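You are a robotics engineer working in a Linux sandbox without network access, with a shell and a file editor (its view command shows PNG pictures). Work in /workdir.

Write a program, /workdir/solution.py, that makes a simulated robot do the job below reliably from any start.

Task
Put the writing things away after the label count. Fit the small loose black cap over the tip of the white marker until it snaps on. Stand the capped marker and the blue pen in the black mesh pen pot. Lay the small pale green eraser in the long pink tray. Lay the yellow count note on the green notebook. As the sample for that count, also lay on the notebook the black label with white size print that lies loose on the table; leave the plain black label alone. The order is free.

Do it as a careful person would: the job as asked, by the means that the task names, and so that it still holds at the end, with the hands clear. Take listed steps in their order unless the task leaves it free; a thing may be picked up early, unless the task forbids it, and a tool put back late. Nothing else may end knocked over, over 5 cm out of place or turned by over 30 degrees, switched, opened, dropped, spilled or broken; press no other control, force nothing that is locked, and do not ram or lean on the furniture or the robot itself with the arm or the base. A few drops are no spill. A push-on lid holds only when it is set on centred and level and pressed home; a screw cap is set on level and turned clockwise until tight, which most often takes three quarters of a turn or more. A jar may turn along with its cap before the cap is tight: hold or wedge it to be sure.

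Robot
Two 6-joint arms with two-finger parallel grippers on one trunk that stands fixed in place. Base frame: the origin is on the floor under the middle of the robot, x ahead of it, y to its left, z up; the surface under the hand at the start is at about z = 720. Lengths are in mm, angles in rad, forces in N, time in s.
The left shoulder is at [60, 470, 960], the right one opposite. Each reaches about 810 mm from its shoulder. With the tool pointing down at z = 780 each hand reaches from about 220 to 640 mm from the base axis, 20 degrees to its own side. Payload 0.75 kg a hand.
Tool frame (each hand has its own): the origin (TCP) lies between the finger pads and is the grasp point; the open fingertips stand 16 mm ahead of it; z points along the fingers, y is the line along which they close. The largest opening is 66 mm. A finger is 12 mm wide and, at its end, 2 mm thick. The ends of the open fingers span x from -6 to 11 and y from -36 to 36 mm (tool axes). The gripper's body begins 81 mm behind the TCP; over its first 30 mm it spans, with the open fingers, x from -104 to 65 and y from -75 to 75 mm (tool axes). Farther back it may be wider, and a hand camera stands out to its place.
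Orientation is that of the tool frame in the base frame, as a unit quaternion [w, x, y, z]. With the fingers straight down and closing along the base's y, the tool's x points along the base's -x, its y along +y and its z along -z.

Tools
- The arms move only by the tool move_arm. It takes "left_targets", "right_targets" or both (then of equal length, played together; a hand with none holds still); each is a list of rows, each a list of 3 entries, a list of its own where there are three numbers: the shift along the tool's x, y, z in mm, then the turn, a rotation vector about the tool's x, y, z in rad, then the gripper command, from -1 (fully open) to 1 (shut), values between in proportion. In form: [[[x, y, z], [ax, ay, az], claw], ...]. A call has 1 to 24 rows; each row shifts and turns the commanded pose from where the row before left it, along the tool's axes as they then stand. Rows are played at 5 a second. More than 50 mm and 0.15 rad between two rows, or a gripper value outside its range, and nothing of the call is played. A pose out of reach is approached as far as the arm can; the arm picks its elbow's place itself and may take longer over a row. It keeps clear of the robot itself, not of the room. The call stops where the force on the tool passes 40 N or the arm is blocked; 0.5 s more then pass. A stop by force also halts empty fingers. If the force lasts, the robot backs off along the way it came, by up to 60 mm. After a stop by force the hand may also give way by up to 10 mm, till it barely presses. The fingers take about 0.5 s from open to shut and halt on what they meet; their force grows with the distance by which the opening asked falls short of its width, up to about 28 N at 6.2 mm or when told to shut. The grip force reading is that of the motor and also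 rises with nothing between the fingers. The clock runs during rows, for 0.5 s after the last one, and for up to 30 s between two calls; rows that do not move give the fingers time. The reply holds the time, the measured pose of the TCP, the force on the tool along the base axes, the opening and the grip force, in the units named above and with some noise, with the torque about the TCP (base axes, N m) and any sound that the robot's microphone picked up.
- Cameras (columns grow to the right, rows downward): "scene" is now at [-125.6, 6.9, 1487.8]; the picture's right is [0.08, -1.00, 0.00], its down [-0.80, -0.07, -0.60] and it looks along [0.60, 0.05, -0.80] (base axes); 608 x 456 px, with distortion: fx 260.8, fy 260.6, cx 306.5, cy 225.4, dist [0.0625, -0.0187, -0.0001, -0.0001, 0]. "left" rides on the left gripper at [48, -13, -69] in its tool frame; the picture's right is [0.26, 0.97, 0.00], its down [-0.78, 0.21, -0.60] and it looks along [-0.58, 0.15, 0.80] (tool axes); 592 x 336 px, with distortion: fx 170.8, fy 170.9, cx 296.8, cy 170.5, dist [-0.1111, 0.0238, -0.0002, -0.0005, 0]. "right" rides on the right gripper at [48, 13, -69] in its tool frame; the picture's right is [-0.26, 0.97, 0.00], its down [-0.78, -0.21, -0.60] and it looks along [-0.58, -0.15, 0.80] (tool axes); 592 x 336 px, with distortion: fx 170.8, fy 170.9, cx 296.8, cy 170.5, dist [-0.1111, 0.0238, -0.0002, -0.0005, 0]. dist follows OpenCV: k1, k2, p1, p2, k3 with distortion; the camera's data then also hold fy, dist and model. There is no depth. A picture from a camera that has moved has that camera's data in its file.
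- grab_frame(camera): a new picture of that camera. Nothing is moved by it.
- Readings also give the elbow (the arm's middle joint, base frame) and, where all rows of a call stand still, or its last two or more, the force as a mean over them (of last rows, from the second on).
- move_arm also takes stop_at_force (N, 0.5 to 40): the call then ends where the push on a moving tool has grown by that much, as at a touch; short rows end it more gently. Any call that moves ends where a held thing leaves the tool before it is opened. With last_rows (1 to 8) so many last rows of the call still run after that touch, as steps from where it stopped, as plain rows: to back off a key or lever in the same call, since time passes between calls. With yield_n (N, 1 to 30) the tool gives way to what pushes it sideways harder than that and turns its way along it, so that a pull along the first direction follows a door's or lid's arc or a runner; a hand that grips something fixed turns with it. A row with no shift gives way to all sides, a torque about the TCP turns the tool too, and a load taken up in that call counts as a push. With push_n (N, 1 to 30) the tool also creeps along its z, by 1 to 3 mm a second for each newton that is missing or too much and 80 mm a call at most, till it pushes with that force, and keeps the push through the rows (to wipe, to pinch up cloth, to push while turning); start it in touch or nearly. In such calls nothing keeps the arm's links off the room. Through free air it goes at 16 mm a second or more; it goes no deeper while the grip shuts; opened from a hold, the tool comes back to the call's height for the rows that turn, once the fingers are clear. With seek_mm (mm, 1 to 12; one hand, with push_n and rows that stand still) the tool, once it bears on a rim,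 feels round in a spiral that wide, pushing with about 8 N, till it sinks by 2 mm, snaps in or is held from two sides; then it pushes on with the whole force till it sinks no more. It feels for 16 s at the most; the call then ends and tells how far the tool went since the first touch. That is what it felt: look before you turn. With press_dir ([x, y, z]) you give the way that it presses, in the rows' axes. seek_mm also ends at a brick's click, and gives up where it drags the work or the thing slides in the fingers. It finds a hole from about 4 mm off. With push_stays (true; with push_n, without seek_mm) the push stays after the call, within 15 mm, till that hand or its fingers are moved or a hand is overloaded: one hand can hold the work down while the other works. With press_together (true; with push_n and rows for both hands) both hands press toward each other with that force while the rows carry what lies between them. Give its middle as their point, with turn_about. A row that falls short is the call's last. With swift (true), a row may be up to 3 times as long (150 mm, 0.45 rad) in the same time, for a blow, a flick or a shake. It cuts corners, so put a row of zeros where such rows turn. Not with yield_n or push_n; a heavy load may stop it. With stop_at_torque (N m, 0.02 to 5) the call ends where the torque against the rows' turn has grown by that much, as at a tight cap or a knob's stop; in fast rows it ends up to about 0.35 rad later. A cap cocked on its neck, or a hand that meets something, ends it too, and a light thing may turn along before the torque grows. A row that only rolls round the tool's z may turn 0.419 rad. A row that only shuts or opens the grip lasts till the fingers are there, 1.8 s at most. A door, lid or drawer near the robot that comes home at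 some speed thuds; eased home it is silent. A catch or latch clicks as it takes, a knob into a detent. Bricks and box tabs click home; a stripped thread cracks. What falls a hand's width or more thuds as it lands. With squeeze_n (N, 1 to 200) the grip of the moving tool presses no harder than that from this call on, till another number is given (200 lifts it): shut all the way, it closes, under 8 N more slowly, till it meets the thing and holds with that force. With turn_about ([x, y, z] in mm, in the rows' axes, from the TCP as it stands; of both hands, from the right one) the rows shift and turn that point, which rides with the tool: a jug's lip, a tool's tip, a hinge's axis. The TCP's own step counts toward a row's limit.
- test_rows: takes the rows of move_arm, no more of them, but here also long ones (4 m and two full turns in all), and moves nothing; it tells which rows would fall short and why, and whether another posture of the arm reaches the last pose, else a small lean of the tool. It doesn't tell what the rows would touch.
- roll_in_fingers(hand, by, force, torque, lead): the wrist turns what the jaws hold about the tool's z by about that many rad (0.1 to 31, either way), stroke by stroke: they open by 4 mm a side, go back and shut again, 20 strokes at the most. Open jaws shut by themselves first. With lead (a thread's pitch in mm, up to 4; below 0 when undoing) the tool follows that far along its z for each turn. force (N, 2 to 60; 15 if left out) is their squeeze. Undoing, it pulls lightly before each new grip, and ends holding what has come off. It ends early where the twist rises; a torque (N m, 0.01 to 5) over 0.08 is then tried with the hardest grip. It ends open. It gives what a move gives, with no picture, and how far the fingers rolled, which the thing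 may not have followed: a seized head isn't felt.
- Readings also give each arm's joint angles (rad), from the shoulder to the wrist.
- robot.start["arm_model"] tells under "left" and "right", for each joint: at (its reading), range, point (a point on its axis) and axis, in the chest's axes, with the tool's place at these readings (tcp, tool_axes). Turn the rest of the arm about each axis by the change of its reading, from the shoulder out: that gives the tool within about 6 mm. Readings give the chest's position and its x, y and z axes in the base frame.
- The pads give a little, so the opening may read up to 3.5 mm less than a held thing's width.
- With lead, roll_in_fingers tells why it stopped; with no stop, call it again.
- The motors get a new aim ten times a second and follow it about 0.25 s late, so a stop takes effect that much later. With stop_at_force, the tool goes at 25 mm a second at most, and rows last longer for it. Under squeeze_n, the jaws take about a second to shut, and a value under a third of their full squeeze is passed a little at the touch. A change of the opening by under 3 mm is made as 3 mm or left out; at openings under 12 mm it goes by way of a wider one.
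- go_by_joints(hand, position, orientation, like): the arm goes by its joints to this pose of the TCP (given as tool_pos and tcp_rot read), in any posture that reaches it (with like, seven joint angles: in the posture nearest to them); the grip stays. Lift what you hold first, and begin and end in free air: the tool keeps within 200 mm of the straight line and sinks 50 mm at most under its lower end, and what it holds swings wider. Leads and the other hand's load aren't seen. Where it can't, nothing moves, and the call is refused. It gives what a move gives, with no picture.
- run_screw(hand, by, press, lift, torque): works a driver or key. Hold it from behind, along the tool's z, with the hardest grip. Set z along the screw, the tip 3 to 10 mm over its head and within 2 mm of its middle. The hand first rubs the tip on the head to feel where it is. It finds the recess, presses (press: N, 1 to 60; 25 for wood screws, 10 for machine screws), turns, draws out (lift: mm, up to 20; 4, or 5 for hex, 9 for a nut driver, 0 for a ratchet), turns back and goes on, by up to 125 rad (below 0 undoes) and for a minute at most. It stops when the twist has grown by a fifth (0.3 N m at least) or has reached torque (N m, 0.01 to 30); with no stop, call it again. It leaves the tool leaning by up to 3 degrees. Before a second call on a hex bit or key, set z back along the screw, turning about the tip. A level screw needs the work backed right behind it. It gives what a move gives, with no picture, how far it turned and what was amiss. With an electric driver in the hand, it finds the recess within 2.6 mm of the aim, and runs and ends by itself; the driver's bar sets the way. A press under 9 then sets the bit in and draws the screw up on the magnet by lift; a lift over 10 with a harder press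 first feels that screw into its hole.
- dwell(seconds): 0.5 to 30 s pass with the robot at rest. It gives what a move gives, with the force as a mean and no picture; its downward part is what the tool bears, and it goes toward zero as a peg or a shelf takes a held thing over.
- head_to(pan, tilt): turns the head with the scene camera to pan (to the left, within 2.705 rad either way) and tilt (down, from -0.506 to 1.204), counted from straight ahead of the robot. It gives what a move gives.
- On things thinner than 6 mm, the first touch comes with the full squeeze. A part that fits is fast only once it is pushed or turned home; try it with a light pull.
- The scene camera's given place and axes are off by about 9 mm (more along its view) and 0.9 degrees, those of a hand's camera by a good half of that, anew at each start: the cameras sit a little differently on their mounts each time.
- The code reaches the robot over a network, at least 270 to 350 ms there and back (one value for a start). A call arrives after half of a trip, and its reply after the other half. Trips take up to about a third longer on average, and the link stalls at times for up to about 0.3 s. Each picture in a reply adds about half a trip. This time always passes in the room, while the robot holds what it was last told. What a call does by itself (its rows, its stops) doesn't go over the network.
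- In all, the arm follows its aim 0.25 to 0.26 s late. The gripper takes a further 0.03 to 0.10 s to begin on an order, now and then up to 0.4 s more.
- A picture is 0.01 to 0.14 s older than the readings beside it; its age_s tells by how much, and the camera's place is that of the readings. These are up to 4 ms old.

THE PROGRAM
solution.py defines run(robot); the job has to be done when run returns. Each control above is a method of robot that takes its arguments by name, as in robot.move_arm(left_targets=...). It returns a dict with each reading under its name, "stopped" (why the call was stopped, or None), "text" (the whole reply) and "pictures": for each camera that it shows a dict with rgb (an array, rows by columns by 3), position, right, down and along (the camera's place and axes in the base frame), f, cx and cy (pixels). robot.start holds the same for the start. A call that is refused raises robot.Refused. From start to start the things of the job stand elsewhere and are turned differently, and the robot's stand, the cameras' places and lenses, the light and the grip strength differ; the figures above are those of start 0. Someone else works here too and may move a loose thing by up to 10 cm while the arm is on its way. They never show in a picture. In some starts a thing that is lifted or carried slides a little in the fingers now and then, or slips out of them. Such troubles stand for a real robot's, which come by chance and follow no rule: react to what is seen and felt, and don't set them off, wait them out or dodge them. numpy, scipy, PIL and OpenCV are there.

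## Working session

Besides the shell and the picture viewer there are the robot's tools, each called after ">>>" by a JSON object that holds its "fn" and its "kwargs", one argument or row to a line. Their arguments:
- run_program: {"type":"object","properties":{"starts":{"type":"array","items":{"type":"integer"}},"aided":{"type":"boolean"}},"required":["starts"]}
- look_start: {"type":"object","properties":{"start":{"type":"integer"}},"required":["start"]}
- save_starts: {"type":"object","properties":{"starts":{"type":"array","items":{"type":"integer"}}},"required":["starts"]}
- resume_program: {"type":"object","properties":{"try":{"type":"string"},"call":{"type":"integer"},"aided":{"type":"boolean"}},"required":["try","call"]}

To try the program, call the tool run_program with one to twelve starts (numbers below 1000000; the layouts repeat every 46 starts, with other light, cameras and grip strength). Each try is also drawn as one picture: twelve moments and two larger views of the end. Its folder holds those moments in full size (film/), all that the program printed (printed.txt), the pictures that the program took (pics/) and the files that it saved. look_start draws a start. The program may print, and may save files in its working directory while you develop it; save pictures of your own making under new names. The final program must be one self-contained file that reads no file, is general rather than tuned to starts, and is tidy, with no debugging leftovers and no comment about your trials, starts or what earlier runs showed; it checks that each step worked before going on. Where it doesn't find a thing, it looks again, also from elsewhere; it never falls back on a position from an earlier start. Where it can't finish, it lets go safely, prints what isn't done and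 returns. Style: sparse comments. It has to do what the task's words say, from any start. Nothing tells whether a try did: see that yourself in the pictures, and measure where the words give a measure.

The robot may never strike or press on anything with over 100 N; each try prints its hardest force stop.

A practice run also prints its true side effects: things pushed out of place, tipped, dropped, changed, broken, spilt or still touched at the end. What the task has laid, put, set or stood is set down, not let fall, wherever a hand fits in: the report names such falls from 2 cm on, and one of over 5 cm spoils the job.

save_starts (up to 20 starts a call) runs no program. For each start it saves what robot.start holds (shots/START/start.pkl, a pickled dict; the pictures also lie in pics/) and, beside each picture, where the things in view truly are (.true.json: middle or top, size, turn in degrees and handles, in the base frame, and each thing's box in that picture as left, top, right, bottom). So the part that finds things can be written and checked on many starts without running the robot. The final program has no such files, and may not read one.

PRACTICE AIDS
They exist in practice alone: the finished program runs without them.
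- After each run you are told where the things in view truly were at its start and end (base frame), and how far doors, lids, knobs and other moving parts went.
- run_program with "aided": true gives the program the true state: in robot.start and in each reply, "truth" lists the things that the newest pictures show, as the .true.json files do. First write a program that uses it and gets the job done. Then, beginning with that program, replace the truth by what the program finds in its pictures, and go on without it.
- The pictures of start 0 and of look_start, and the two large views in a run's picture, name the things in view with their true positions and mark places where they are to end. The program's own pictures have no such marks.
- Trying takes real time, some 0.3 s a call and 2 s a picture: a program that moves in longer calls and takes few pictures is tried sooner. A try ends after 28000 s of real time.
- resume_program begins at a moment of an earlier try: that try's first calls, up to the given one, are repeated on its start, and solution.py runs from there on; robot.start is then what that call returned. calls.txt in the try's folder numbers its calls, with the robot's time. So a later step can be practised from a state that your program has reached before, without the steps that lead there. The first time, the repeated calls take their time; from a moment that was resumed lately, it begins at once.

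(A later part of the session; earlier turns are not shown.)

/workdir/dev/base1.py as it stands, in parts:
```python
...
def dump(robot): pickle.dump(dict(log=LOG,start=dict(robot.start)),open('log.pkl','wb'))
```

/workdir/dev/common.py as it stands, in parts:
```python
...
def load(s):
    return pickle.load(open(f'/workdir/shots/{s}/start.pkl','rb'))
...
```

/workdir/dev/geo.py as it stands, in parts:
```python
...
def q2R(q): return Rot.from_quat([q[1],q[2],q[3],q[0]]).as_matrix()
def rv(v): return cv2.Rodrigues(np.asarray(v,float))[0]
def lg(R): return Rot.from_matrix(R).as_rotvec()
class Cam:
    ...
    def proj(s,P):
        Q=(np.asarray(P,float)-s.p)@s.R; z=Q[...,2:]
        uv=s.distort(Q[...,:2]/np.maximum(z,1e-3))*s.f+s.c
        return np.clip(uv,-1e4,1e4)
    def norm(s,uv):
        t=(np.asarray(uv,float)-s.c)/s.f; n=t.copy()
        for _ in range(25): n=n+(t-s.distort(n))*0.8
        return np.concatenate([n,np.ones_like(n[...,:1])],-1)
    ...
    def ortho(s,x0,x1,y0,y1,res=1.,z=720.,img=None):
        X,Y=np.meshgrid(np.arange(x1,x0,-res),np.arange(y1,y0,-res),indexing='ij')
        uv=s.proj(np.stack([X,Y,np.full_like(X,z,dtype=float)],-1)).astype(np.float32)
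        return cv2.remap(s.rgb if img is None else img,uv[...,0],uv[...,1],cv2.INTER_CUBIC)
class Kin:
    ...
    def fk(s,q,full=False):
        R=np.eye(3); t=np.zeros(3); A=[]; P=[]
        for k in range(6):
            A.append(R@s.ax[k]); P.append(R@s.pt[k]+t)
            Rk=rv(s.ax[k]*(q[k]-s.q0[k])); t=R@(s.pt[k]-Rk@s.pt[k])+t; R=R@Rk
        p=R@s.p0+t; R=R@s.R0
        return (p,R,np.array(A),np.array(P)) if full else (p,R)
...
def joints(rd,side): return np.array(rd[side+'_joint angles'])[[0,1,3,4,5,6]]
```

View /workdir/dev/v/a.png

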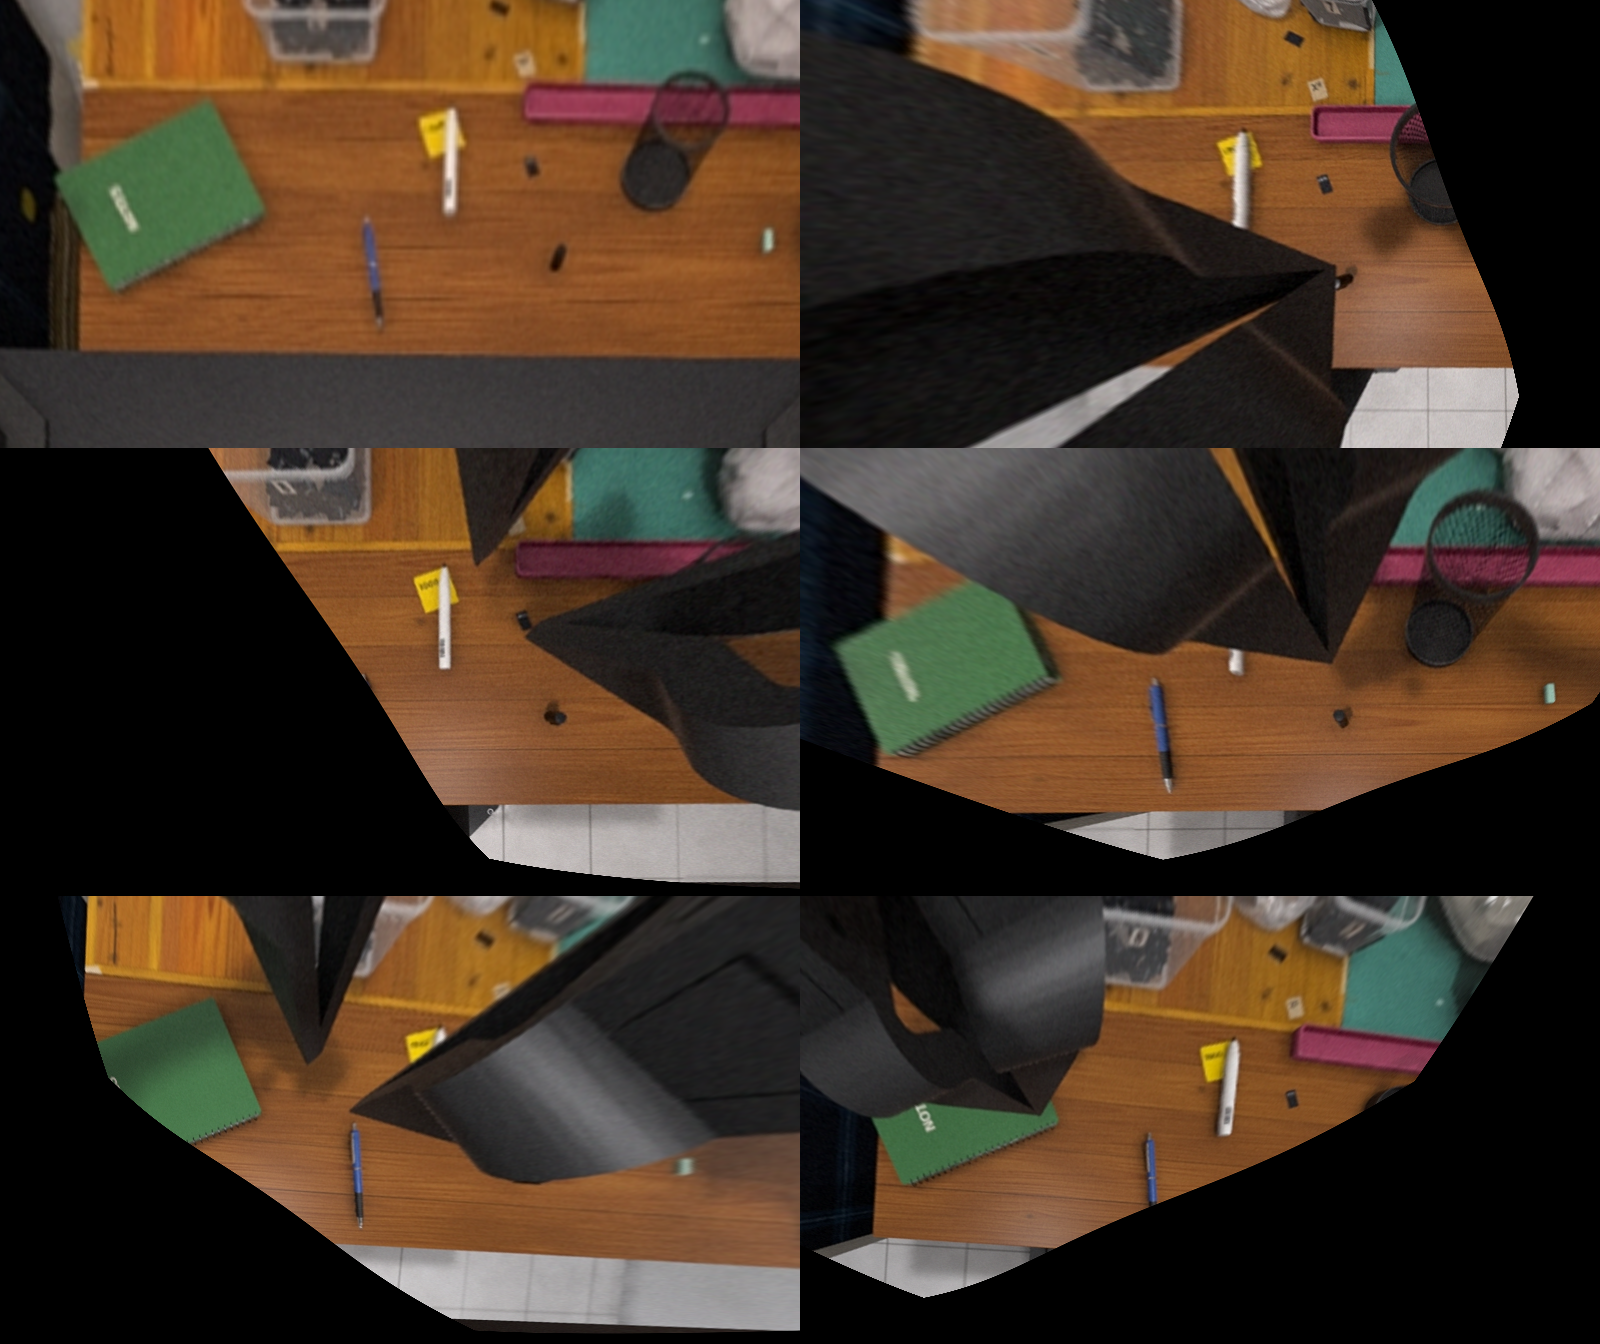

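```bash
cd /workdir; cat > dev/ba0.py <<'E'
import sys,pickle,time; sys.path.insert(0,'dev')
from geo import *
from scipy.optimize import least_squares
import scipy.sparse as sp
run=sys.argv[1]
D=pickle.load(open(f'runs/{run}/log.pkl','rb')); L=D['log']
T={t['name']:t for e in L for t in e['truth'] if 'centre' in t}
cams=[Cam(e['pic']) for e in L]; P0=[(c.p.copy(),c.R.copy()) for c in cams]
# finger masks: pixels dark in all pictures with that opening
masks={}
for side in('left','right'):
    for w in(0,1):
        S=np.array([cv2.GaussianBlur(e['pic']['rgb'],(0,0),1).astype(float) for e in L if e['cam']==side and (e['rd'][side+'_grip_width']>10)==w])
        m=(np.percentile(S[...,0]-S[...,2],85,axis=0)<20).astype(np.uint8)
        masks[side,w]=1-cv2.dilate(cv2.morphologyEx(m,cv2.MORPH_OPEN,np.ones((5,5))),np.ones((9,9)))
X0,X1,Y0,Y1=150,720,-560,440
edge=T['marker cap']['centre'][0]-104
def prep(k,res):
    c=cams[k]; e=L[k]
    m=np.ones(c.rgb.shape[:2],np.uint8) if e['cam']=='scene' else masks[e['cam'],e['rd'][e['cam']+'_grip_width']>10]
    X,Y=np.meshgrid(np.arange(X1,X0,-res),np.arange(Y1,Y0,-res),indexing='ij'); P=np.stack([X,Y,np.full(X.shape,720.)],-1)
    uv=c.proj(P).astype(np.float32)
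    im=cv2.remap(np.log(c.rgb.astype(np.float32)+15),uv[...,0],uv[...,1],cv2.INTER_LINEAR)
    ok=cv2.remap(m,uv[...,0],uv[...,1],cv2.INTER_NEAREST)>0
    dist=np.linalg.norm(P-c.p,axis=-1); ok&=(c.p[2]-720)/dist>0.42
    ok&=X>edge
    for n,r in(('pen pot',150),('marker cap',30),('filled mailing bag',170),('square number 8 tub',130)):
        if n in T: ok&=np.hypot(X-T[n]['centre'][0],Y-T[n]['centre'][1])>r
    if res<2:
        ok&=np.hypot(X-T['notebook']['centre'][0],Y-T['notebook']['centre'][1])>140
        for n in('marker pen','pen'):
            a=np.radians(T[n]['yaw']+(90 if n!='pen' else 0)); u=(X-T[n]['centre'][0])*np.cos(a)+(Y-T[n]['centre'][1])*np.sin(a); v=-(X-T[n]['centre'][0])*np.sin(a)+(Y-T[n]['centre'][1])*np.cos(a)
            ok&=(abs(u)>80)|(abs(v)>14)
        ok&=~((X>T['long pink tray']['centre'][0]-30)&(Y<T['long pink tray']['centre'][1]+220))
    w=ok.astype(np.float32); g=lambda s:cv2.GaussianBlur(im*w[...,None],(0,0),s)/(cv2.GaussianBlur(w,(0,0),s)[...,None]+1e-4)
    b=(g(0.9)-g(8 if res>2 else 4))*w[...,None]
    return (b if res>2 else b[...,:2].mean(-1)),ok
def match(res,h,R,thr):
    O=[prep(k,res) for k in range(len(L))]; M=[]
    F=[cv2.erode(o[1].astype(np.uint8),np.ones((2*h+1,2*h+1)),borderValue=0) for o in O]
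    H,W=O[0][1].shape; rng=np.random.default_rng(0)
    for y in range(h+R,H-h-R,h):
      for x in range(h+R,W-h-R,h):
        ks=[k for k in range(len(L)) if F[k][y,x] and (res>2 or k>0)]
        if len(ks)<2: continue
        ks=list(rng.permutation(ks))
        for i,j in zip(ks,ks[1:]+ks[:1]):
            t=O[i][0][y-h:y+h+1,x-h:x+h+1]
            if res>2 and t.std()<0.08: continue
            s=cv2.matchTemplate(O[j][0][y-h-R:y+h+R+1,x-h-R:x+h+R+1],t,cv2.TM_CCOEFF_NORMED)
            _,mx,_,(u,v)=cv2.minMaxLoc(s)
            if mx<thr or not(0<u<2*R and 0<v<2*R): continue
            g=np.array([s[v+1,u]-s[v-1,u],s[v,u+1]-s[v,u-1]])/2
            hxy=(s[v+1,u+1]+s[v-1,u-1]-s[v+1,u-1]-s[v-1,u+1])/4
            Hs=-np.array([[s[v+1,u]+s[v-1,u]-2*mx,hxy],[hxy,s[v,u+1]+s[v,u-1]-2*mx]])
            ev,V=np.linalg.eigh(Hs)
            if ev[0]<=0: continue
            d=np.clip(np.linalg.solve(Hs,g),-1,1)+[v-R,u-R]
            Pi=np.array([X1-y*res,Y1-x*res,720]); Pj=Pi-np.r_[d*res,0]
            Wt=(V*np.sqrt(ev/(1.02-mx)))@V.T/res*(1 if res>2 else 3)
            M.append((i,j,(Pi-cams[i].p)@cams[i].R,(Pj-cams[j].p)@cams[j].R,Wt))
    return M
def landmarks():
    out=[]
    for k,c in enumerate(cams):
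        if k==0: continue
        e=L[k]; m=masks[e['cam'],e['rd'][e['cam']+'_grip_width']>10]
        for n,z in(('lone size label',720.7),('tape tag',721),('stray blank label',720.7),('eraser',725)):
            if n not in T: continue
            p=np.mean(T[n]['own_corners'],0) if 'own_corners' in T[n] else np.array(T[n]['centre'])
            if (c.p[2]-720)/np.linalg.norm(p-c.p)<0.5: continue
            a=(p[0]-25,p[0]+25,p[1]-25,p[1]+25,0.5,z)
            if c.ortho(*a,img=m).min()==0: continue
            o=c.ortho(*a).astype(float); d=np.linalg.norm(o-np.median(o.reshape(-1,3),0),axis=-1); b=(d>0.5*np.percentile(d,97)).astype(np.uint8)
            n_,lab,st,ce=cv2.connectedComponentsWithStats(b); i=1+np.argmax(st[1:,4])
            hull=cv2.convexHull(np.argwhere(lab==i).astype(np.int32)); mo=cv2.moments(hull)
            if not 150<mo['m00']/4<650: continue
            q=np.array([a[1]-mo['m10']/mo['m00']*.5,a[3]-mo['m01']/mo['m00']*.5,z])
            out.append((k,(q-c.p)@c.R,np.r_[p[:2],z]))
    return out
def solve(M,x,LM=[]):
    I=np.array([m[0] for m in M]);J=np.array([m[1] for m in M]);A=np.array([m[2] for m in M]);B=np.array([m[3] for m in M]);W=np.array([m[4] for m in M])
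    N=len(L); pri=np.array([[8,8,8,.012,.012,.012]]+[[20,20,20,.08,.08,.08]]*(N-1),float)
    def hit(k,a,p,R,z=720):
        d=np.einsum('nij,nj->ni',R[k],a); P=p[k]+d*((z-p[k][:,2])/d[:,2])[:,None]
        v=P-p[k]; S=np.zeros((len(k),3,6)); S[:,:,:3]=np.eye(3)
        for i in range(3): S[:,:,3+i]=np.cross(np.eye(3)[i],v)
        return P[:,:2],S[:,:2]-(d[:,:2]/d[:,2:])[:,:,None]*S[:,2:3]
    for it in range(25):
        p=np.array([P0[k][0]+x[k,:3] for k in range(N)]); R=np.array([rv(x[k,3:])@P0[k][1] for k in range(N)])
        a,Ja=hit(I,A,p,R); b,Jb=hit(J,B,p,R)
        sc=400/((p[I,2]+p[J,2]-1440).clip(0,600)+0*I); sc=400/(np.array([P0[k][0][2] for k in range(N)])[[I,J]].sum(0)-1440).clip(0,600)
        r=np.einsum('nij,nj->ni',W,a-b); n=np.linalg.norm(r,axis=1); s=max(1,np.median(n)*1.5); w=1/np.sqrt(1+(n/s)**2)/s
        # scale-free: measured against the cameras' heights
        hh=(p[I,2]+p[J,2]-1440); Ja=W@Ja; Jb=-W@Jb; Ja[:,:,2]-=r/hh[:,None]; Jb[:,:,2]-=r/hh[:,None]
        Jm=np.zeros((len(I),2,N,6)); Jm[np.arange(len(I)),:,I]=Ja; Jm[np.arange(len(I)),:,J]=Jb
        Jm=(Jm*w[:,None,None,None]).reshape(-1,N*6); rr=(r*w[:,None]).ravel()
        H=Jm.T@Jm+np.diag(1/pri.ravel()**2); g=Jm.T@rr+x.ravel()/pri.ravel()**2
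        if LM:
            k=np.array([m[0] for m in LM]); Z=np.array([m[2] for m in LM]); a,Ja=hit(k,np.array([m[1] for m in LM]),p,R,Z[:,2]); r2=a-Z[:,:2]
            w2=1/np.sqrt(1+(r2**2).sum(1)/2)/0.5
            Jm=np.zeros((len(k),2,N,6)); Jm[np.arange(len(k)),:,k]=Ja; Jm=(Jm*w2[:,None,None,None]).reshape(-1,N*6)
            H+=Jm.T@Jm; g+=Jm.T@(r2*w2[:,None]).ravel()
        x=x-np.linalg.solve(H,g).reshape(N,6)
    print('matches',len(M),'med',np.median(n).round(2),'lm',len(LM),np.median(np.linalg.norm(r2,axis=1)) if LM else '')
    for k,c in enumerate(cams): c.p=P0[k][0]+x[k,:3]; c.R=rv(x[k,3:])@P0[k][1]
    return x,np.sqrt(np.diag(np.linalg.inv(H))).reshape(N,6)
x=np.zeros((len(L),6))
for res,h,R,thr,lm in((3,10,14,.6,0),(3,10,6,.6,0),(2.1,10,5,.6,0),(1.3,14,5,.5,1),(1,16,4,.5,1),(1,16,3,.5,1)):
    x,sd=solve(match(res,h,R,thr),x,landmarks() if lm else [])
pickle.dump(([(c.p,c.R) for c in cams],sd),open(f'dev/{run}.poses','wb'))
for k in range(0,len(L),3): print(k,x[k,:3],np.degrees(x[k,3:]),sd[k,:3],np.degrees(sd[k,3:]).round(2)*10)
E
time python3 dev/ba0.py 004_start0; python3 dev/ba0.py 004_start2
```

```text
matches 1335 med 0.55 lm 0 
matches 1475 med 0.47 lm 0 
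matches 2830 med 0.64 lm 0 
matches 3101 med 1.26 lm 43 0.5569324605325603
matches 4815 med 1.01 lm 44 0.39461864982588063
matches 4208 med 0.83 lm 46 0.3963753694282868
0 [0. 0. 0.] [0. 0. 0.] [8. 8. 8.] [6.9 6.9 6.9]
3 [-3.7 -2.2 -2.8] [-0.  -1.5 -0.5] [0.9 0.5 0.3] [0.6 2.2 0.4]
6 [-1.  -0.2 -2.7] [ 0.5 -1.7 -0.7] [0.3 0.3 0.2] [0.4 0.6 0.5]
9 [-1.   2.1 -2.9] [ 0.1 -2.  -0.6] [0.5 0.9 0.6] [1.2 0.8 0.9]
12 [-0.5  2.5 -1. ] [ 0.6 -1.9 -0.4] [0.5 0.4 0.3] [0.6 1.  0.5]
15 [-2.5  5.8  0.6] [ 0.9 -0.9 -0.4] [0.8 0.5 0.3] [0.5 1.6 0.4]
18 [-6.3  1.7 -2.7] [-0.  -1.5 -0.5] [0.4 0.5 0.3] [0.6 0.7 0.5]
21 [-6.8  2.3 -2.8] [-0.4 -1.7 -0.6] [0.6 0.6 0.4] [0.8 1.3 0.5]
24 [-7.2  1.6 10.5] [-2.4  1.4  4.1] [0.3 0.3 0.2] [0.3 0.3 0.4]
27 [-0.8 -4.3 10.3] [-2.3  1.6  3.9] [0.3 0.4 0.3] [0.5 0.4 0.4]
30 [-6.9  4.7  9.3] [-2.2  1.6  4.6] [0.4 0.4 0.3] [0.4 0.5 0.4]
33 [-9.7  1.5  8.5] [-2.4  1.1  4.6] [0.5 0.4 0.4] [0.6 0.8 0.4]
36 [-3.8 -4.8 10.4] [-2.6  1.   4.2] [0.4 0.5 0.4] [0.4 0.5 0.5]
39 [-8.8  1.1  7.4] [-2.1  1.9  3.8] [0.4 0.4 0.3] [0.4 0.6 0.4]
42 [-2.9  1.2 12.7] [-2.1  2.   3.5] [0.3 0.3 0.3] [0.3 0.4 0.4]
matches 1556 med 0.53 lm 0 
matches 1580 med 0.49 lm 0 
matches 3103 med 0.62 lm 0 
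matches 2070 med 1.15 lm 72 0.33582149259152827
matches 3116 med 0.96 lm 73 0.3004215110309279
matches 2724 med 0.83 lm 73 0.3169154135097377
0 [0. 0. 0.] [0. 0. 0.] [8. 8. 8.] [6.9 6.9 6.9]
3 [ 1.9 -3.8  7.5] [-2.6 -0.9  2.4] [1.2 0.6 0.4] [1.1 2.9 0.4]
6 [ 6.4 -2.8  6.2] [-1.6 -1.5  2.2] [0.2 0.3 0.2] [0.6 0.4 0.4]
9 [6.1 5.6 9.3] [-2.8 -1.3  2.4] [2.6 3.1 1.4] [6.4 4.7 1.6]
12 [5.4 2.6 9. ] [-1.8 -1.   2.4] [0.4 0.3 0.3] [0.4 0.5 0.5]
15 [-1.1  4.6  6. ] [-2.  -0.4  2.4] [0.7 0.4 0.3] [0.6 1.3 0.4]
18 [-2.9 -3.   5.3] [-3.  -1.2  1.9] [0.5 0.3 0.4] [0.4 1.1 0.4]
21 [-3.7 -3.4  4.6] [-2.9 -1.3  2.1] [0.5 0.4 0.4] [0.6 1.1 0.4]
24 [-0.7 -2.7  2. ] [ 2.7 -0.2 -0.6] [0.2 0.3 0.2] [0.4 0.4 0.4]
27 [ 5.4 -1.7  0.4] [ 2.  -0.9 -0.5] [0.2 0.4 0.3] [0.6 0.6 0.4]
30 [-3.6 -1.6  2.5] [ 2.3  0.3 -1.5] [0.3 0.5 0.5] [1.3 0.8 0.6]
33 [-1.1 -2.4  1.6] [ 2.5  0.  -1. ] [0.4 0.4 0.3] [0.6 0.9 0.4]
36 [ 4.7 -0.4  1. ] [ 2.1 -0.1 -0.9] [0.3 0.4 0.4] [0.5 0.6 0.4]
39 [ 0.7 -4.1  2.1] [ 2.6 -1.1 -0.2] [0.5 0.6 0.5] [1.3 1.4 0.4]
42 [ 2.  -2.5  0.9] [ 2.7 -0.3 -0.4] [0.5 0.3 0.3] [0.5 0.9 0.4]
real	0m36.144s
user	0m38.585s
sys	0m1.074s
```

```bash
cd /workdir; cat > dev/fit0.py <<'E'
import sys,pickle; sys.path.insert(0,'dev')
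from geo import *
np.set_printoptions(precision=2,suppress=True,linewidth=200)
def skew(v): return np.array([[0,-v[2],v[1]],[v[2],0,-v[0]],[-v[1],v[0],0]])
for run in sys.argv[1:]:
  D=pickle.load(open(f'runs/{run}/log.pkl','rb')); L=D['log']; PS,sd=pickle.load(open(f'dev/{run}.poses','rb'))
  for side in('right','left'):
    K=Kin(D['start'],side); Y=[];W=[];B={};qp=None; Q=[]
    for k,e in enumerate(L):
        if e['cam']!=side: continue
        c=Cam(e['pic']); q=joints(e['rd'],side); p,R,A,P=K.fk(q,True); dq=np.sign(q-qp) if qp is not None else q*0; qp=q
        Y.append(np.r_[PS[k][0]-c.p,np.degrees(lg(PS[k][1]@c.R.T))]); W.append(1/np.hypot(np.r_[sd[k,:3],np.degrees(sd[k,3:])],[.3,.3,.3,.05,.05,.05]))
        J=np.vstack([np.cross(A,c.p-P).T*np.pi/180,A.T]); Q.append(q)
        coms=[(P[1]+P[2])/2,(P[2]+P[4])/2,P[4]+R[:,2]*90]; ms=[.8,.9,1.0]
        tau=np.array([sum(m*9.81e-3*A[j]@np.cross(cm-P[j],[0,0,-1]) for i,(m,cm) in enumerate(zip(ms,coms)) if j<=(1,3,5)[i]) for j in range(6)])
        Z=np.zeros((3,3))
        for n,v in dict(off=J,mount=np.block([[R,Z],[Z,R]]),base=np.block([[np.eye(3),-skew(c.p-P[1])*np.pi/180],[Z,np.eye(3)]]),sag=(J*tau)[:,1:5],sgn=(J*np.tanh(tau/0.05))[:,3:5],play=J*dq,gain=J*q,
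            rot=np.vstack([-skew(c.p-p)*np.pi/180,np.eye(3)]), trot=np.vstack([-skew(c.p-p)*np.pi/180,np.eye(3)])@R,tr=np.eye(6)[:,:3]).items(): B.setdefault(n,[]).append(v)
    Y=np.array(Y);W=np.array(W)
    print(run,side)
    for names in(['off','mount'],['off','mount','base'],['off','mount','sag'],['off','mount','play'],['off','mount','sgn'],['off','mount','gain'],['rot','tr','mount'],['off','mount','base','sag'],['off','mount','base','sag','play','sgn']):
        X=np.concatenate([np.array(B[n]) for n in names],2); Xw=(X*W[...,None]).reshape(-1,X.shape[2])
        b=np.linalg.solve(Xw.T@Xw+np.eye(X.shape[2])/25,Xw.T@(Y*W).ravel()); r=Y-X@b
        print(' ','+'.join(names).ljust(30),'chi',np.sqrt(((r*W)**2).mean()).round(2),np.median(abs(r),0))
        if len(names)in(6,) or names==['off','mount']: print('     ',b)
E
python3 dev/fit0.py 004_start0 004_start2
```

```text
004_start0 right
  off+mount                      chi 1.69 [0.66 0.84 0.35 0.14 0.09 0.06]
      [ 0.81 -0.65  0.93 -1.05 -1.56 -2.    2.52  0.79  2.27  0.46  0.08  3.66]
  off+mount+base                 chi 1.21 [0.49 0.62 0.31 0.08 0.08 0.07]
  off+mount+sag                  chi 1.66 [0.67 0.9  0.37 0.13 0.07 0.07]
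  off+mount+play                 chi 1.67 [0.6  0.86 0.4  0.15 0.09 0.07]
  off+mount+sgn                  chi 1.68 [0.64 0.83 0.36 0.14 0.08 0.07]
  off+mount+gain                 chi 1.61 [0.64 0.88 0.35 0.14 0.07 0.07]
  rot+tr+mount                   chi 1.81 [0.7  0.71 0.35 0.16 0.13 0.07]
  off+mount+base+sag             chi 1.17 [0.52 0.57 0.35 0.08 0.1  0.07]
  off+mount+base+sag+play+sgn    chi 1.15 [0.48 0.55 0.3  0.09 0.11 0.07]
      [ 0.05 -1.01 -0.69 -0.51 -0.78 -0.83  2.97 -0.93 -2.67  0.47  0.06  1.59 -5.42  0.88 -7.33 -1.03  0.35  0.05 -0.02  0.1   0.15 -0.6   0.01  0.01  0.01 -0.02 -0.02  0.01 -0.12  0.09]
004_start0 left
  off+mount                      chi 1.52 [0.33 0.43 0.43 0.06 0.09 0.05]
      [-1.02 -0.86  1.07  2.62 -0.95 -0.74  2.88 -6.88 -8.15  0.16 -0.06 -2.63]
  off+mount+base                 chi 1.05 [0.32 0.39 0.24 0.06 0.06 0.04]
  off+mount+sag                  chi 1.45 [0.39 0.5  0.37 0.08 0.08 0.06]
  off+mount+play                 chi 1.39 [0.4  0.39 0.31 0.09 0.08 0.04]
  off+mount+sgn                  chi 1.51 [0.32 0.43 0.44 0.07 0.07 0.06]
  off+mount+gain                 chi 1.42 [0.35 0.46 0.39 0.09 0.07 0.05]
  rot+tr+mount                   chi 3.53 [0.97 0.64 0.96 0.23 0.23 0.26]
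  off+mount+base+sag             chi 1.02 [0.29 0.37 0.24 0.06 0.06 0.03]
  off+mount+base+sag+play+sgn    chi 0.95 [0.33 0.36 0.14 0.06 0.05 0.02]
      [ -0.51   0.14  -0.23   2.87  -0.59   2.52   3.24  -4.2  -11.37   0.22  -0.04   0.71  -0.9    1.43  -4.19  -0.26  -0.59   0.51  -0.03   0.2    0.08  -0.81   0.     0.02  -0.03   0.01  -0.05  -0.04
  -0.01   0.01]
004_start2 right
  off+mount                      chi 1.44 [0.69 0.48 0.46 0.11 0.08 0.05]
      [ 0.45  0.95 -1.07 -2.07  1.27 -0.8   2.28 -2.14 -8.69  0.53 -0.22 -0.26]
  off+mount+base                 chi 1.19 [0.45 0.46 0.31 0.1  0.07 0.05]
  off+mount+sag                  chi 1.37 [0.63 0.4  0.37 0.1  0.07 0.05]
  off+mount+play                 chi 1.38 [0.61 0.4  0.46 0.11 0.06 0.06]
  off+mount+sgn                  chi 1.42 [0.7  0.51 0.46 0.11 0.08 0.04]
  off+mount+gain                 chi 1.33 [0.45 0.42 0.36 0.08 0.07 0.06]
  rot+tr+mount                   chi 2.02 [0.4  0.52 0.42 0.13 0.2  0.07]
  off+mount+base+sag             chi 1.16 [0.44 0.44 0.3  0.09 0.09 0.05]
  off+mount+base+sag+play+sgn    chi 1.11 [0.4  0.46 0.29 0.08 0.08 0.03]
      [  0.2   -0.25  -0.24  -1.74   1.38  -1.71   2.1   -1.61 -10.77   0.54  -0.23   0.48   2.77   2.98  -3.59  -0.53   0.06   0.2    0.     0.01   0.93  -0.32  -0.01  -0.02  -0.02  -0.    -0.03   0.01
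  -0.2   -0.17]
004_start2 left
  off+mount                      chi 1.68 [0.46 0.59 0.48 0.1  0.1  0.04]
      [ 0.33  0.68 -0.63 -2.44  1.35  4.   -1.65 -2.13 -3.5   0.05  0.32  3.14]
  off+mount+base                 chi 1.36 [0.42 0.52 0.3  0.05 0.12 0.03]
  off+mount+sag                  chi 1.62 [0.54 0.67 0.32 0.12 0.08 0.03]
  off+mount+play                 chi 1.65 [0.57 0.56 0.4  0.12 0.09 0.04]
  off+mount+sgn                  chi 1.68 [0.46 0.64 0.48 0.1  0.11 0.04]
  off+mount+gain                 chi 1.57 [0.62 0.56 0.32 0.11 0.07 0.05]
  rot+tr+mount                   chi 3.47 [1.06 0.58 1.07 0.13 0.33 0.28]
  off+mount+base+sag             chi 1.34 [0.45 0.56 0.28 0.04 0.12 0.02]
  off+mount+base+sag+play+sgn    chi 1.32 [0.41 0.53 0.29 0.05 0.1  0.03]
      [ 0.38 -0.52  0.36 -2.55  1.15  1.09 -2.3  -4.98 -4.32  0.04  0.32 -0.25  5.99 -1.49 -2.39  0.08  0.16 -0.38  0.01  0.05  0.16 -0.61  0.03 -0.01 -0.    0.02 -0.01 -0.02 -0.01  0.03]
```

```bash
cd /workdir; python3 - <<'E'
import sys,pickle; sys.path.insert(0,'dev')
from geo import *; from common import *
for s in range(0,40,5):
    d=load(s); o=[]
    for side in('left','right'):
        c=Cam(d['pictures'][side]); mp=np.array(d[side+'_tool_pos']); mR=q2R(d[side+'_tcp_rot']); o+=[mR.T@(c.p-mp),np.degrees(lg(mR.T@c.R))]
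    print(s,*o)
ims=[]
D=pickle.load(open('runs/004_start0/log.pkl','rb')); L=D['log']
for side in('left','right'):
    for w in(0,33,66):
        S=[e for e in L if e['cam']==side and abs(e['rd'][side+'_grip_width']-w)<3]
        if w==66: pic=D['start']['pictures'][side]; im=pic['rgb']; rd=D['start']
        else: pic=S[0]['pic']; im=np.mean([e['pic']['rgb'] for e in S],0); rd=S[0]['rd']
        c=Cam(pic); mp=np.array(rd[side+'_tool_pos']); mR=q2R(rd[side+'_tcp_rot'])
        im=cv2.resize((255*(im/255.)**0.55).astype(np.uint8)[90:290,190:410],None,fx=2.6,fy=2.6,interpolation=cv2.INTER_CUBIC)
        for sg in(-1,1):
            for x,z in((-6,16),(6,16),(0,0)):
                u=(c.proj(mp+mR@[x,sg*w/2,z])-[190,90]+.5)*2.6-.5; cv2.circle(im,tuple(u.round().astype(int)),2,(0,255,0) if z else (255,0,0),-1)
        ims.append(im)
cv2.imwrite('dev/v/a.png',np.vstack([np.hstack(ims[:3]),np.hstack(ims[3:])])[:,:,::-1])
E
```

```text
0 [ 48.1 -13.6 -69.5] [-31.2 -23.8  72.4] [ 47.9  12.6 -69.4] [-25.8 -33.2 100.8]
5 [ 46.8 -13.  -68.8] [-31.1 -24.1  72.4] [ 47.9  12.7 -69.3] [-25.6 -33.5 100.8]
10 [ 47.9 -11.9 -69.2] [-31.1 -23.9  72.4] [ 47.5  12.5 -69.3] [-25.6 -33.4 100.8]
15 [ 48.6 -13.1 -69.4] [-31.1 -23.9  72.5] [ 47.7  12.9 -69.2] [-25.6 -33.4 100.9]
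20 [ 46.9 -12.9 -69.4] [-31.2 -24.   72.5] [ 47.9  12.6 -69.3] [-25.6 -33.4 100.9]
25 [ 48.4 -12.6 -69.4] [-31.1 -23.9  72.4] [ 47.5  12.7 -69.3] [-25.6 -33.3 100.8]
30 [ 46.6 -12.8 -69.2] [-31.1 -23.9  72.4] [ 47.7  12.6 -69.4] [-25.6 -33.3 100.8]
35 [ 48.4 -12.9 -69.5] [-31.1 -24.   72.4] [ 47.7  12.8 -69.2] [-25.5 -33.5 100.8]
```

View /workdir/dev/v/a.png

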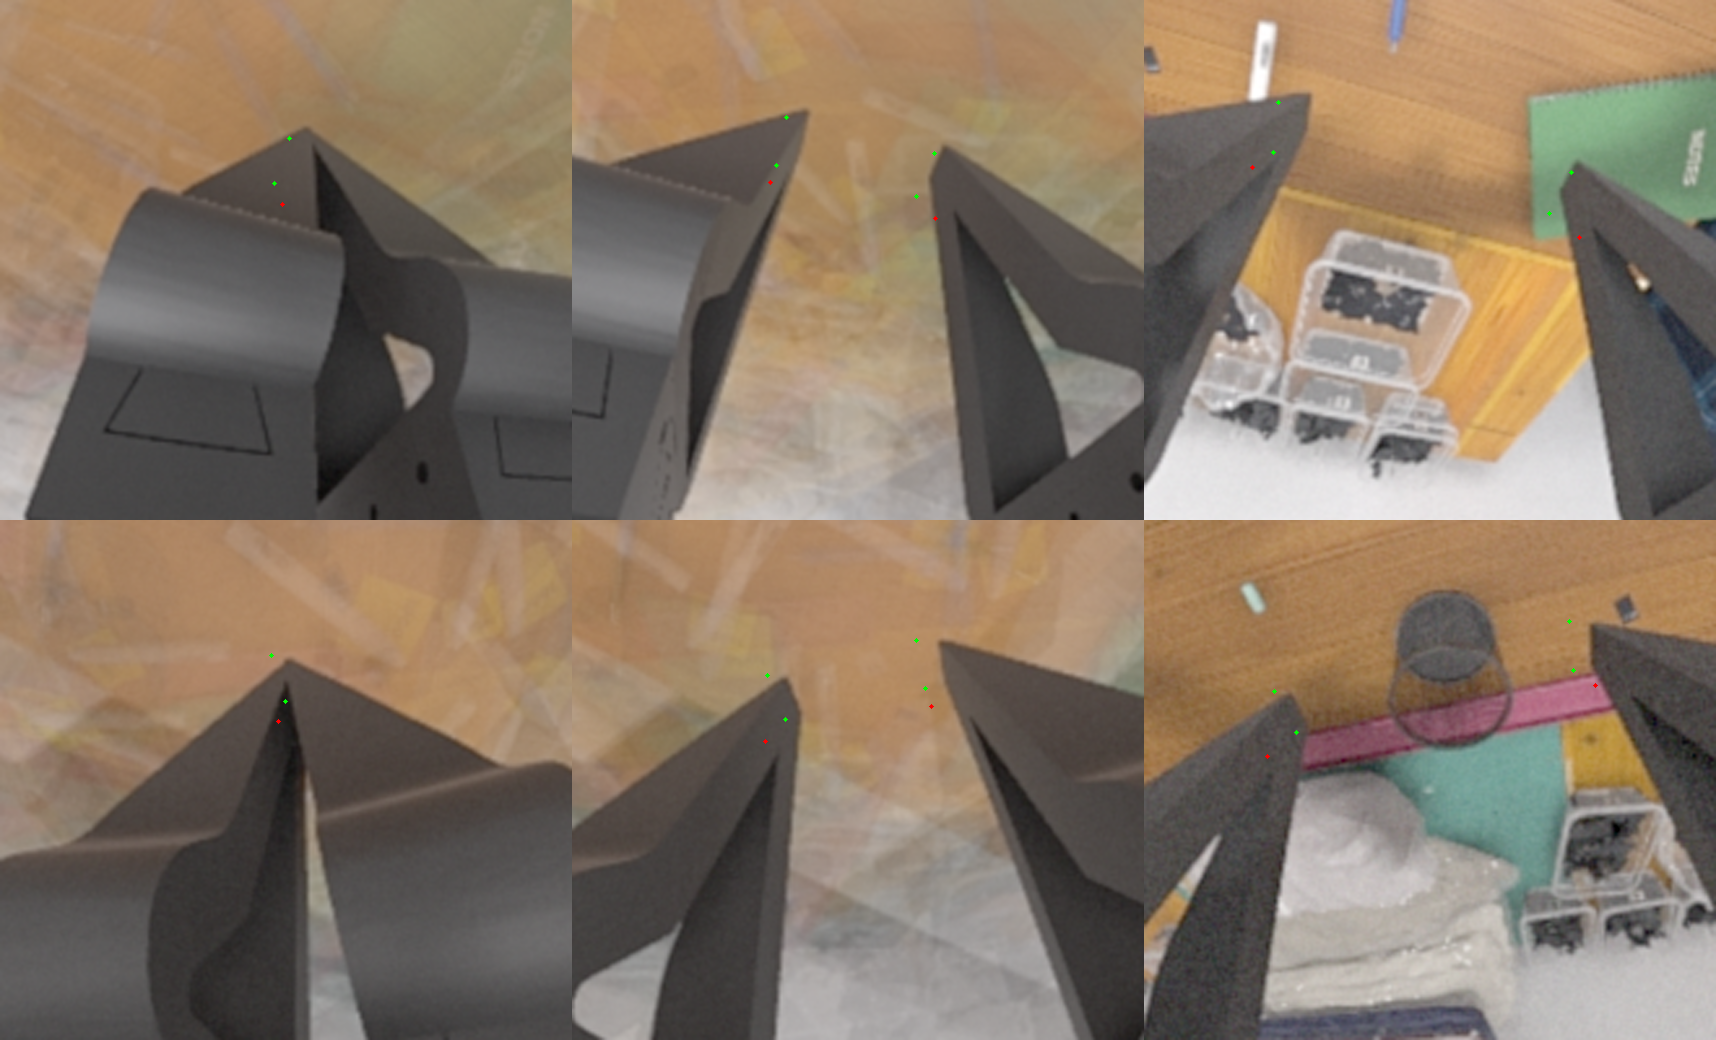

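```bash
cd /workdir; cat > dev/fing0.py <<'E'
import sys,pickle; sys.path.insert(0,'dev')
from geo import *
from scipy.optimize import least_squares
from scipy.ndimage import map_coordinates
np.set_printoptions(precision=2,suppress=True,linewidth=200)
sets=[]
for run in('004_start0','004_start2'):
  D=pickle.load(open(f'runs/{run}/log.pkl','rb')); L=D['log']
  for side in('left','right'):
    pic=D['start']['pictures'][side]; c=Cam(pic); rd=D['start']; mp=np.array(rd[side+'_tool_pos']); mR=q2R(rd[side+'_tcp_rot'])
    c.p=mR.T@(c.p-mp); c.R=mR.T@c.R
    ims=[(66.,pic['rgb'][...,0].astype(float))]
    for w in(0,33):
        S=[e for e in L if e['cam']==side and abs(e['rd'][side+'_grip_width']-w)<3]
        ims.append((np.mean([e['rd'][side+'_grip_width'] for e in S]),np.mean([e['pic']['rgb'][...,0] for e in S],0)))
    sets.append((c,[(w,cv2.GaussianBlur(i,(0,0),0.7)) for w,i in ims],side))
def segs(m,w,side):
    out=[]
    for sg in(-1,1):
        f=lambda x,y,z:np.array([x,sg*(w/2+y),z])
        if w>10:
            out.append((f(-6+m[0]*2,0,14),f(-6+m[0]*46,0,-30),14,-sg))
            out.append((f(-4,0,16),f(4,0,16),6,sg))
        out.append((f(6+m[1]*3,m[3]+m[2]*3,13),f(6+m[1]*20,m[3]+m[2]*20,-4),12,sg))
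    return out
def pts(m,x,c,w,side):
    U=[];N=[]
    for a,b,n,sg in segs(m,w,side):
        P=(a+np.linspace(0,1,n)[:,None]*(b-a))@rv(x[3:]).T+x[:3]; u=c.proj(P); t=np.gradient(u,axis=0); t/=np.linalg.norm(t,axis=1)[:,None]
        U.append(u); N.append(sg*np.c_[t[:,1],-t[:,0]])
    return np.vstack(U),np.vstack(N)
m=np.array([0,0.35,0.5,2.]); X=np.zeros((4,6))
for it,rad in enumerate((14,10,6,4,3,2)):
    obs=[]
    for k,(c,ims,side) in enumerate(sets):
        for w,im in ims:
            U,N=pts(m,X[k],c,w,side); t=np.arange(-rad,rad+.1,.25); S=U[:,None]+t[None,:,None]*N[:,None]
            v=map_coordinates(im,[S[...,1],S[...,0]],order=3); g=np.gradient(v,axis=1); i=g.argmax(1)
            obs.append((k,w,S[np.arange(len(U)),i]))
    def res(z):
        r=[z[4:].reshape(4,6)[:,3:].ravel()/0.03]
        for k,w,E in obs:
            U,N=pts(z[:4],z[4:].reshape(4,6)[k],sets[k][0],w,sets[k][2]); r.append(((U-E)*N).sum(1))
        return np.concatenate(r)
    o=least_squares(res,np.r_[m,X.ravel()],loss='cauchy',f_scale=rad/6); m=o.x[:4]; X=o.x[4:].reshape(4,6)
    print(rad,np.median(abs(o.fun)),m)
print(np.c_[X[:,:3],np.degrees(X[:,3:])])
out=[]
for k in(0,1):
    c,ims,side=sets[k]
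    for w,im in ims:
        v=cv2.cvtColor(cv2.resize((255*(im.clip(0,255)/255)**.6).astype(np.uint8)[100:250,190:410],None,fx=2.2,fy=2.2,interpolation=cv2.INTER_CUBIC),8)
        for u,n in zip(*pts(m,X[k],c,w,side)):
            a=((u-[190,100]+.5)*2.2-.5); cv2.line(v,tuple(a.round().astype(int)),tuple((a+4*n).round().astype(int)),(0,0,255))
        out.append(v)
cv2.imwrite('dev/v/a.png',np.vstack([np.hstack(out[:3]),np.hstack(out[3:])]))
E
python3 dev/fing0.py
```

```text
14 0.498285884700458 [-0.15  0.17  0.44 -1.49]
10 0.3272719758323871 [-0.14  0.13  0.58 -3.01]
6 0.33501028646397335 [-0.13  0.15  0.56 -3.1 ]
4 0.29295448847700395 [-0.14  0.13  0.59 -3.31]
3 0.2869417696097082 [-0.15  0.14  0.57 -3.23]
2 0.2776498029960389 [-0.15  0.14  0.57 -3.21]
[[ 0.39  3.98 11.02 -2.74 -0.12 -0.79]
 [ 0.8   3.99 -0.38  0.58  0.17  0.31]
 [ 6.02  3.43  2.09 -1.35 -2.87 -0.04]
 [ 1.9   3.9   8.85  1.1   0.35  1.06]]
```

View /workdir/dev/v/a.png

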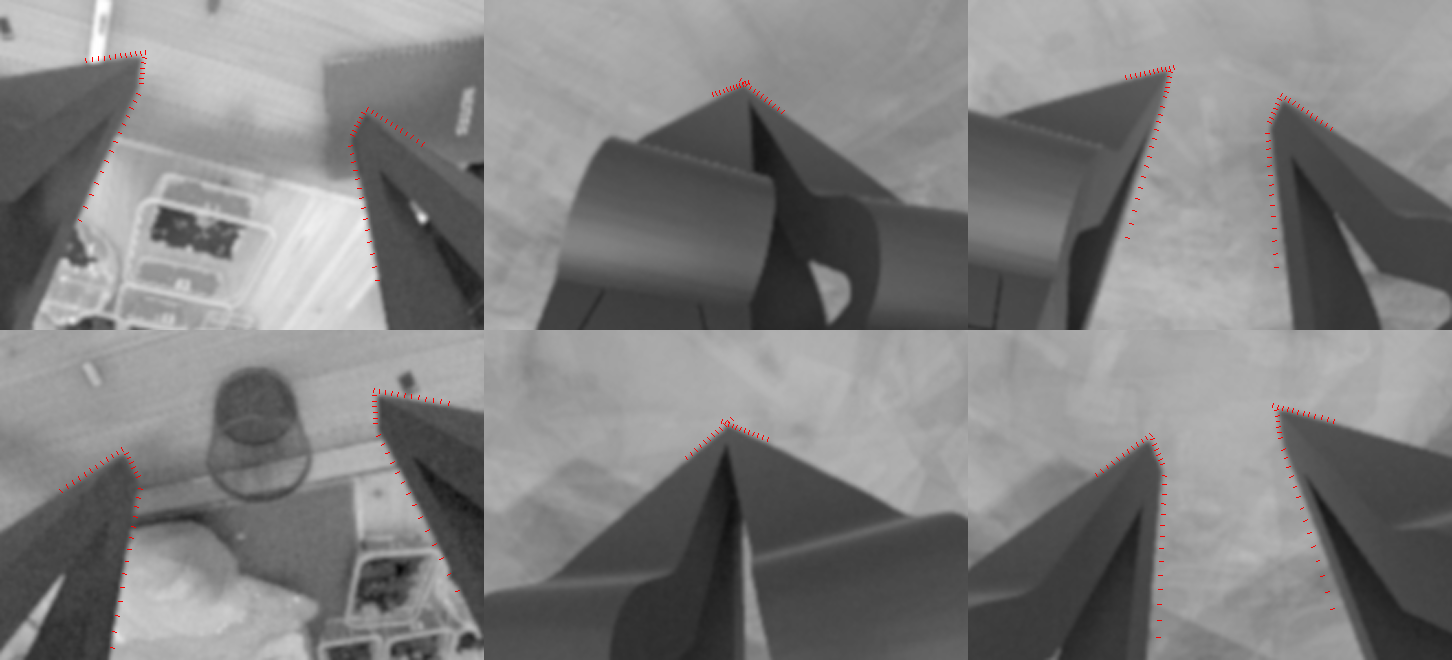

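```bash
cd /workdir; python3 - <<'E'
s=open('dev/fing0.py').read()
a=s.index('def segs'); b=s.index('def pts')
s=s[:a]+'''def segs(m,w,side):
    out=[]; a,sl,y0,t,y1,u=m
    for sg in(-1,1):
        f=lambda x,y,z:np.array([x+2.5,sg*(w/2+y),z])
        if w>10:
            out.append((f(-a-sl*2,y0+t*2,14),f(-a-sl*40,y0+t*40,-24),14,-sg))
            out.append((f(-a*.7,y0,16),f(a*.7,y0,16),6,sg))
        out.append((f(a+sl*4,y1+u*4,12),f(a+sl*24,y1+u*24,-8),12,sg))
    return out
'''+s[b:]
s=s.replace('m=np.array([0,0.35,0.5,2.])','m=np.array([5.,.14,0,0,0,.5])').replace('z[4:]','z[6:]').replace('z[:4]','z[:6]').replace('o.x[:4]','o.x[:6]').replace('o.x[4:]','o.x[6:]').replace('/0.03]','/0.01]')
open('dev/fing0.py','w').write(s)
E
python3 dev/fing0.py
```

```text
14 0.2778714673185796 [5.41 0.25 0.49 0.07 0.48 0.38]
10 0.24964214999874956 [5.11 0.27 0.25 0.07 0.84 0.35]
6 0.19150351135739846 [5.05 0.28 0.   0.09 0.71 0.39]
4 0.21066118883050225 [ 5.09  0.27 -0.02  0.09  0.45  0.41]
3 0.22591390452053717 [ 5.08  0.27 -0.05  0.09  0.42  0.42]
2 0.21484618158061952 [ 5.07  0.27 -0.03  0.09  0.44  0.42]
[[-3.41  4.88 10.71 -0.44  3.33  0.18]
 [-3.23  3.53 -0.4  -0.35  3.41 -0.03]
 [ 2.1   3.91  2.19 -0.37  3.04  0.11]
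 [-2.03  3.32  8.88 -0.15  3.73  0.46]]
```

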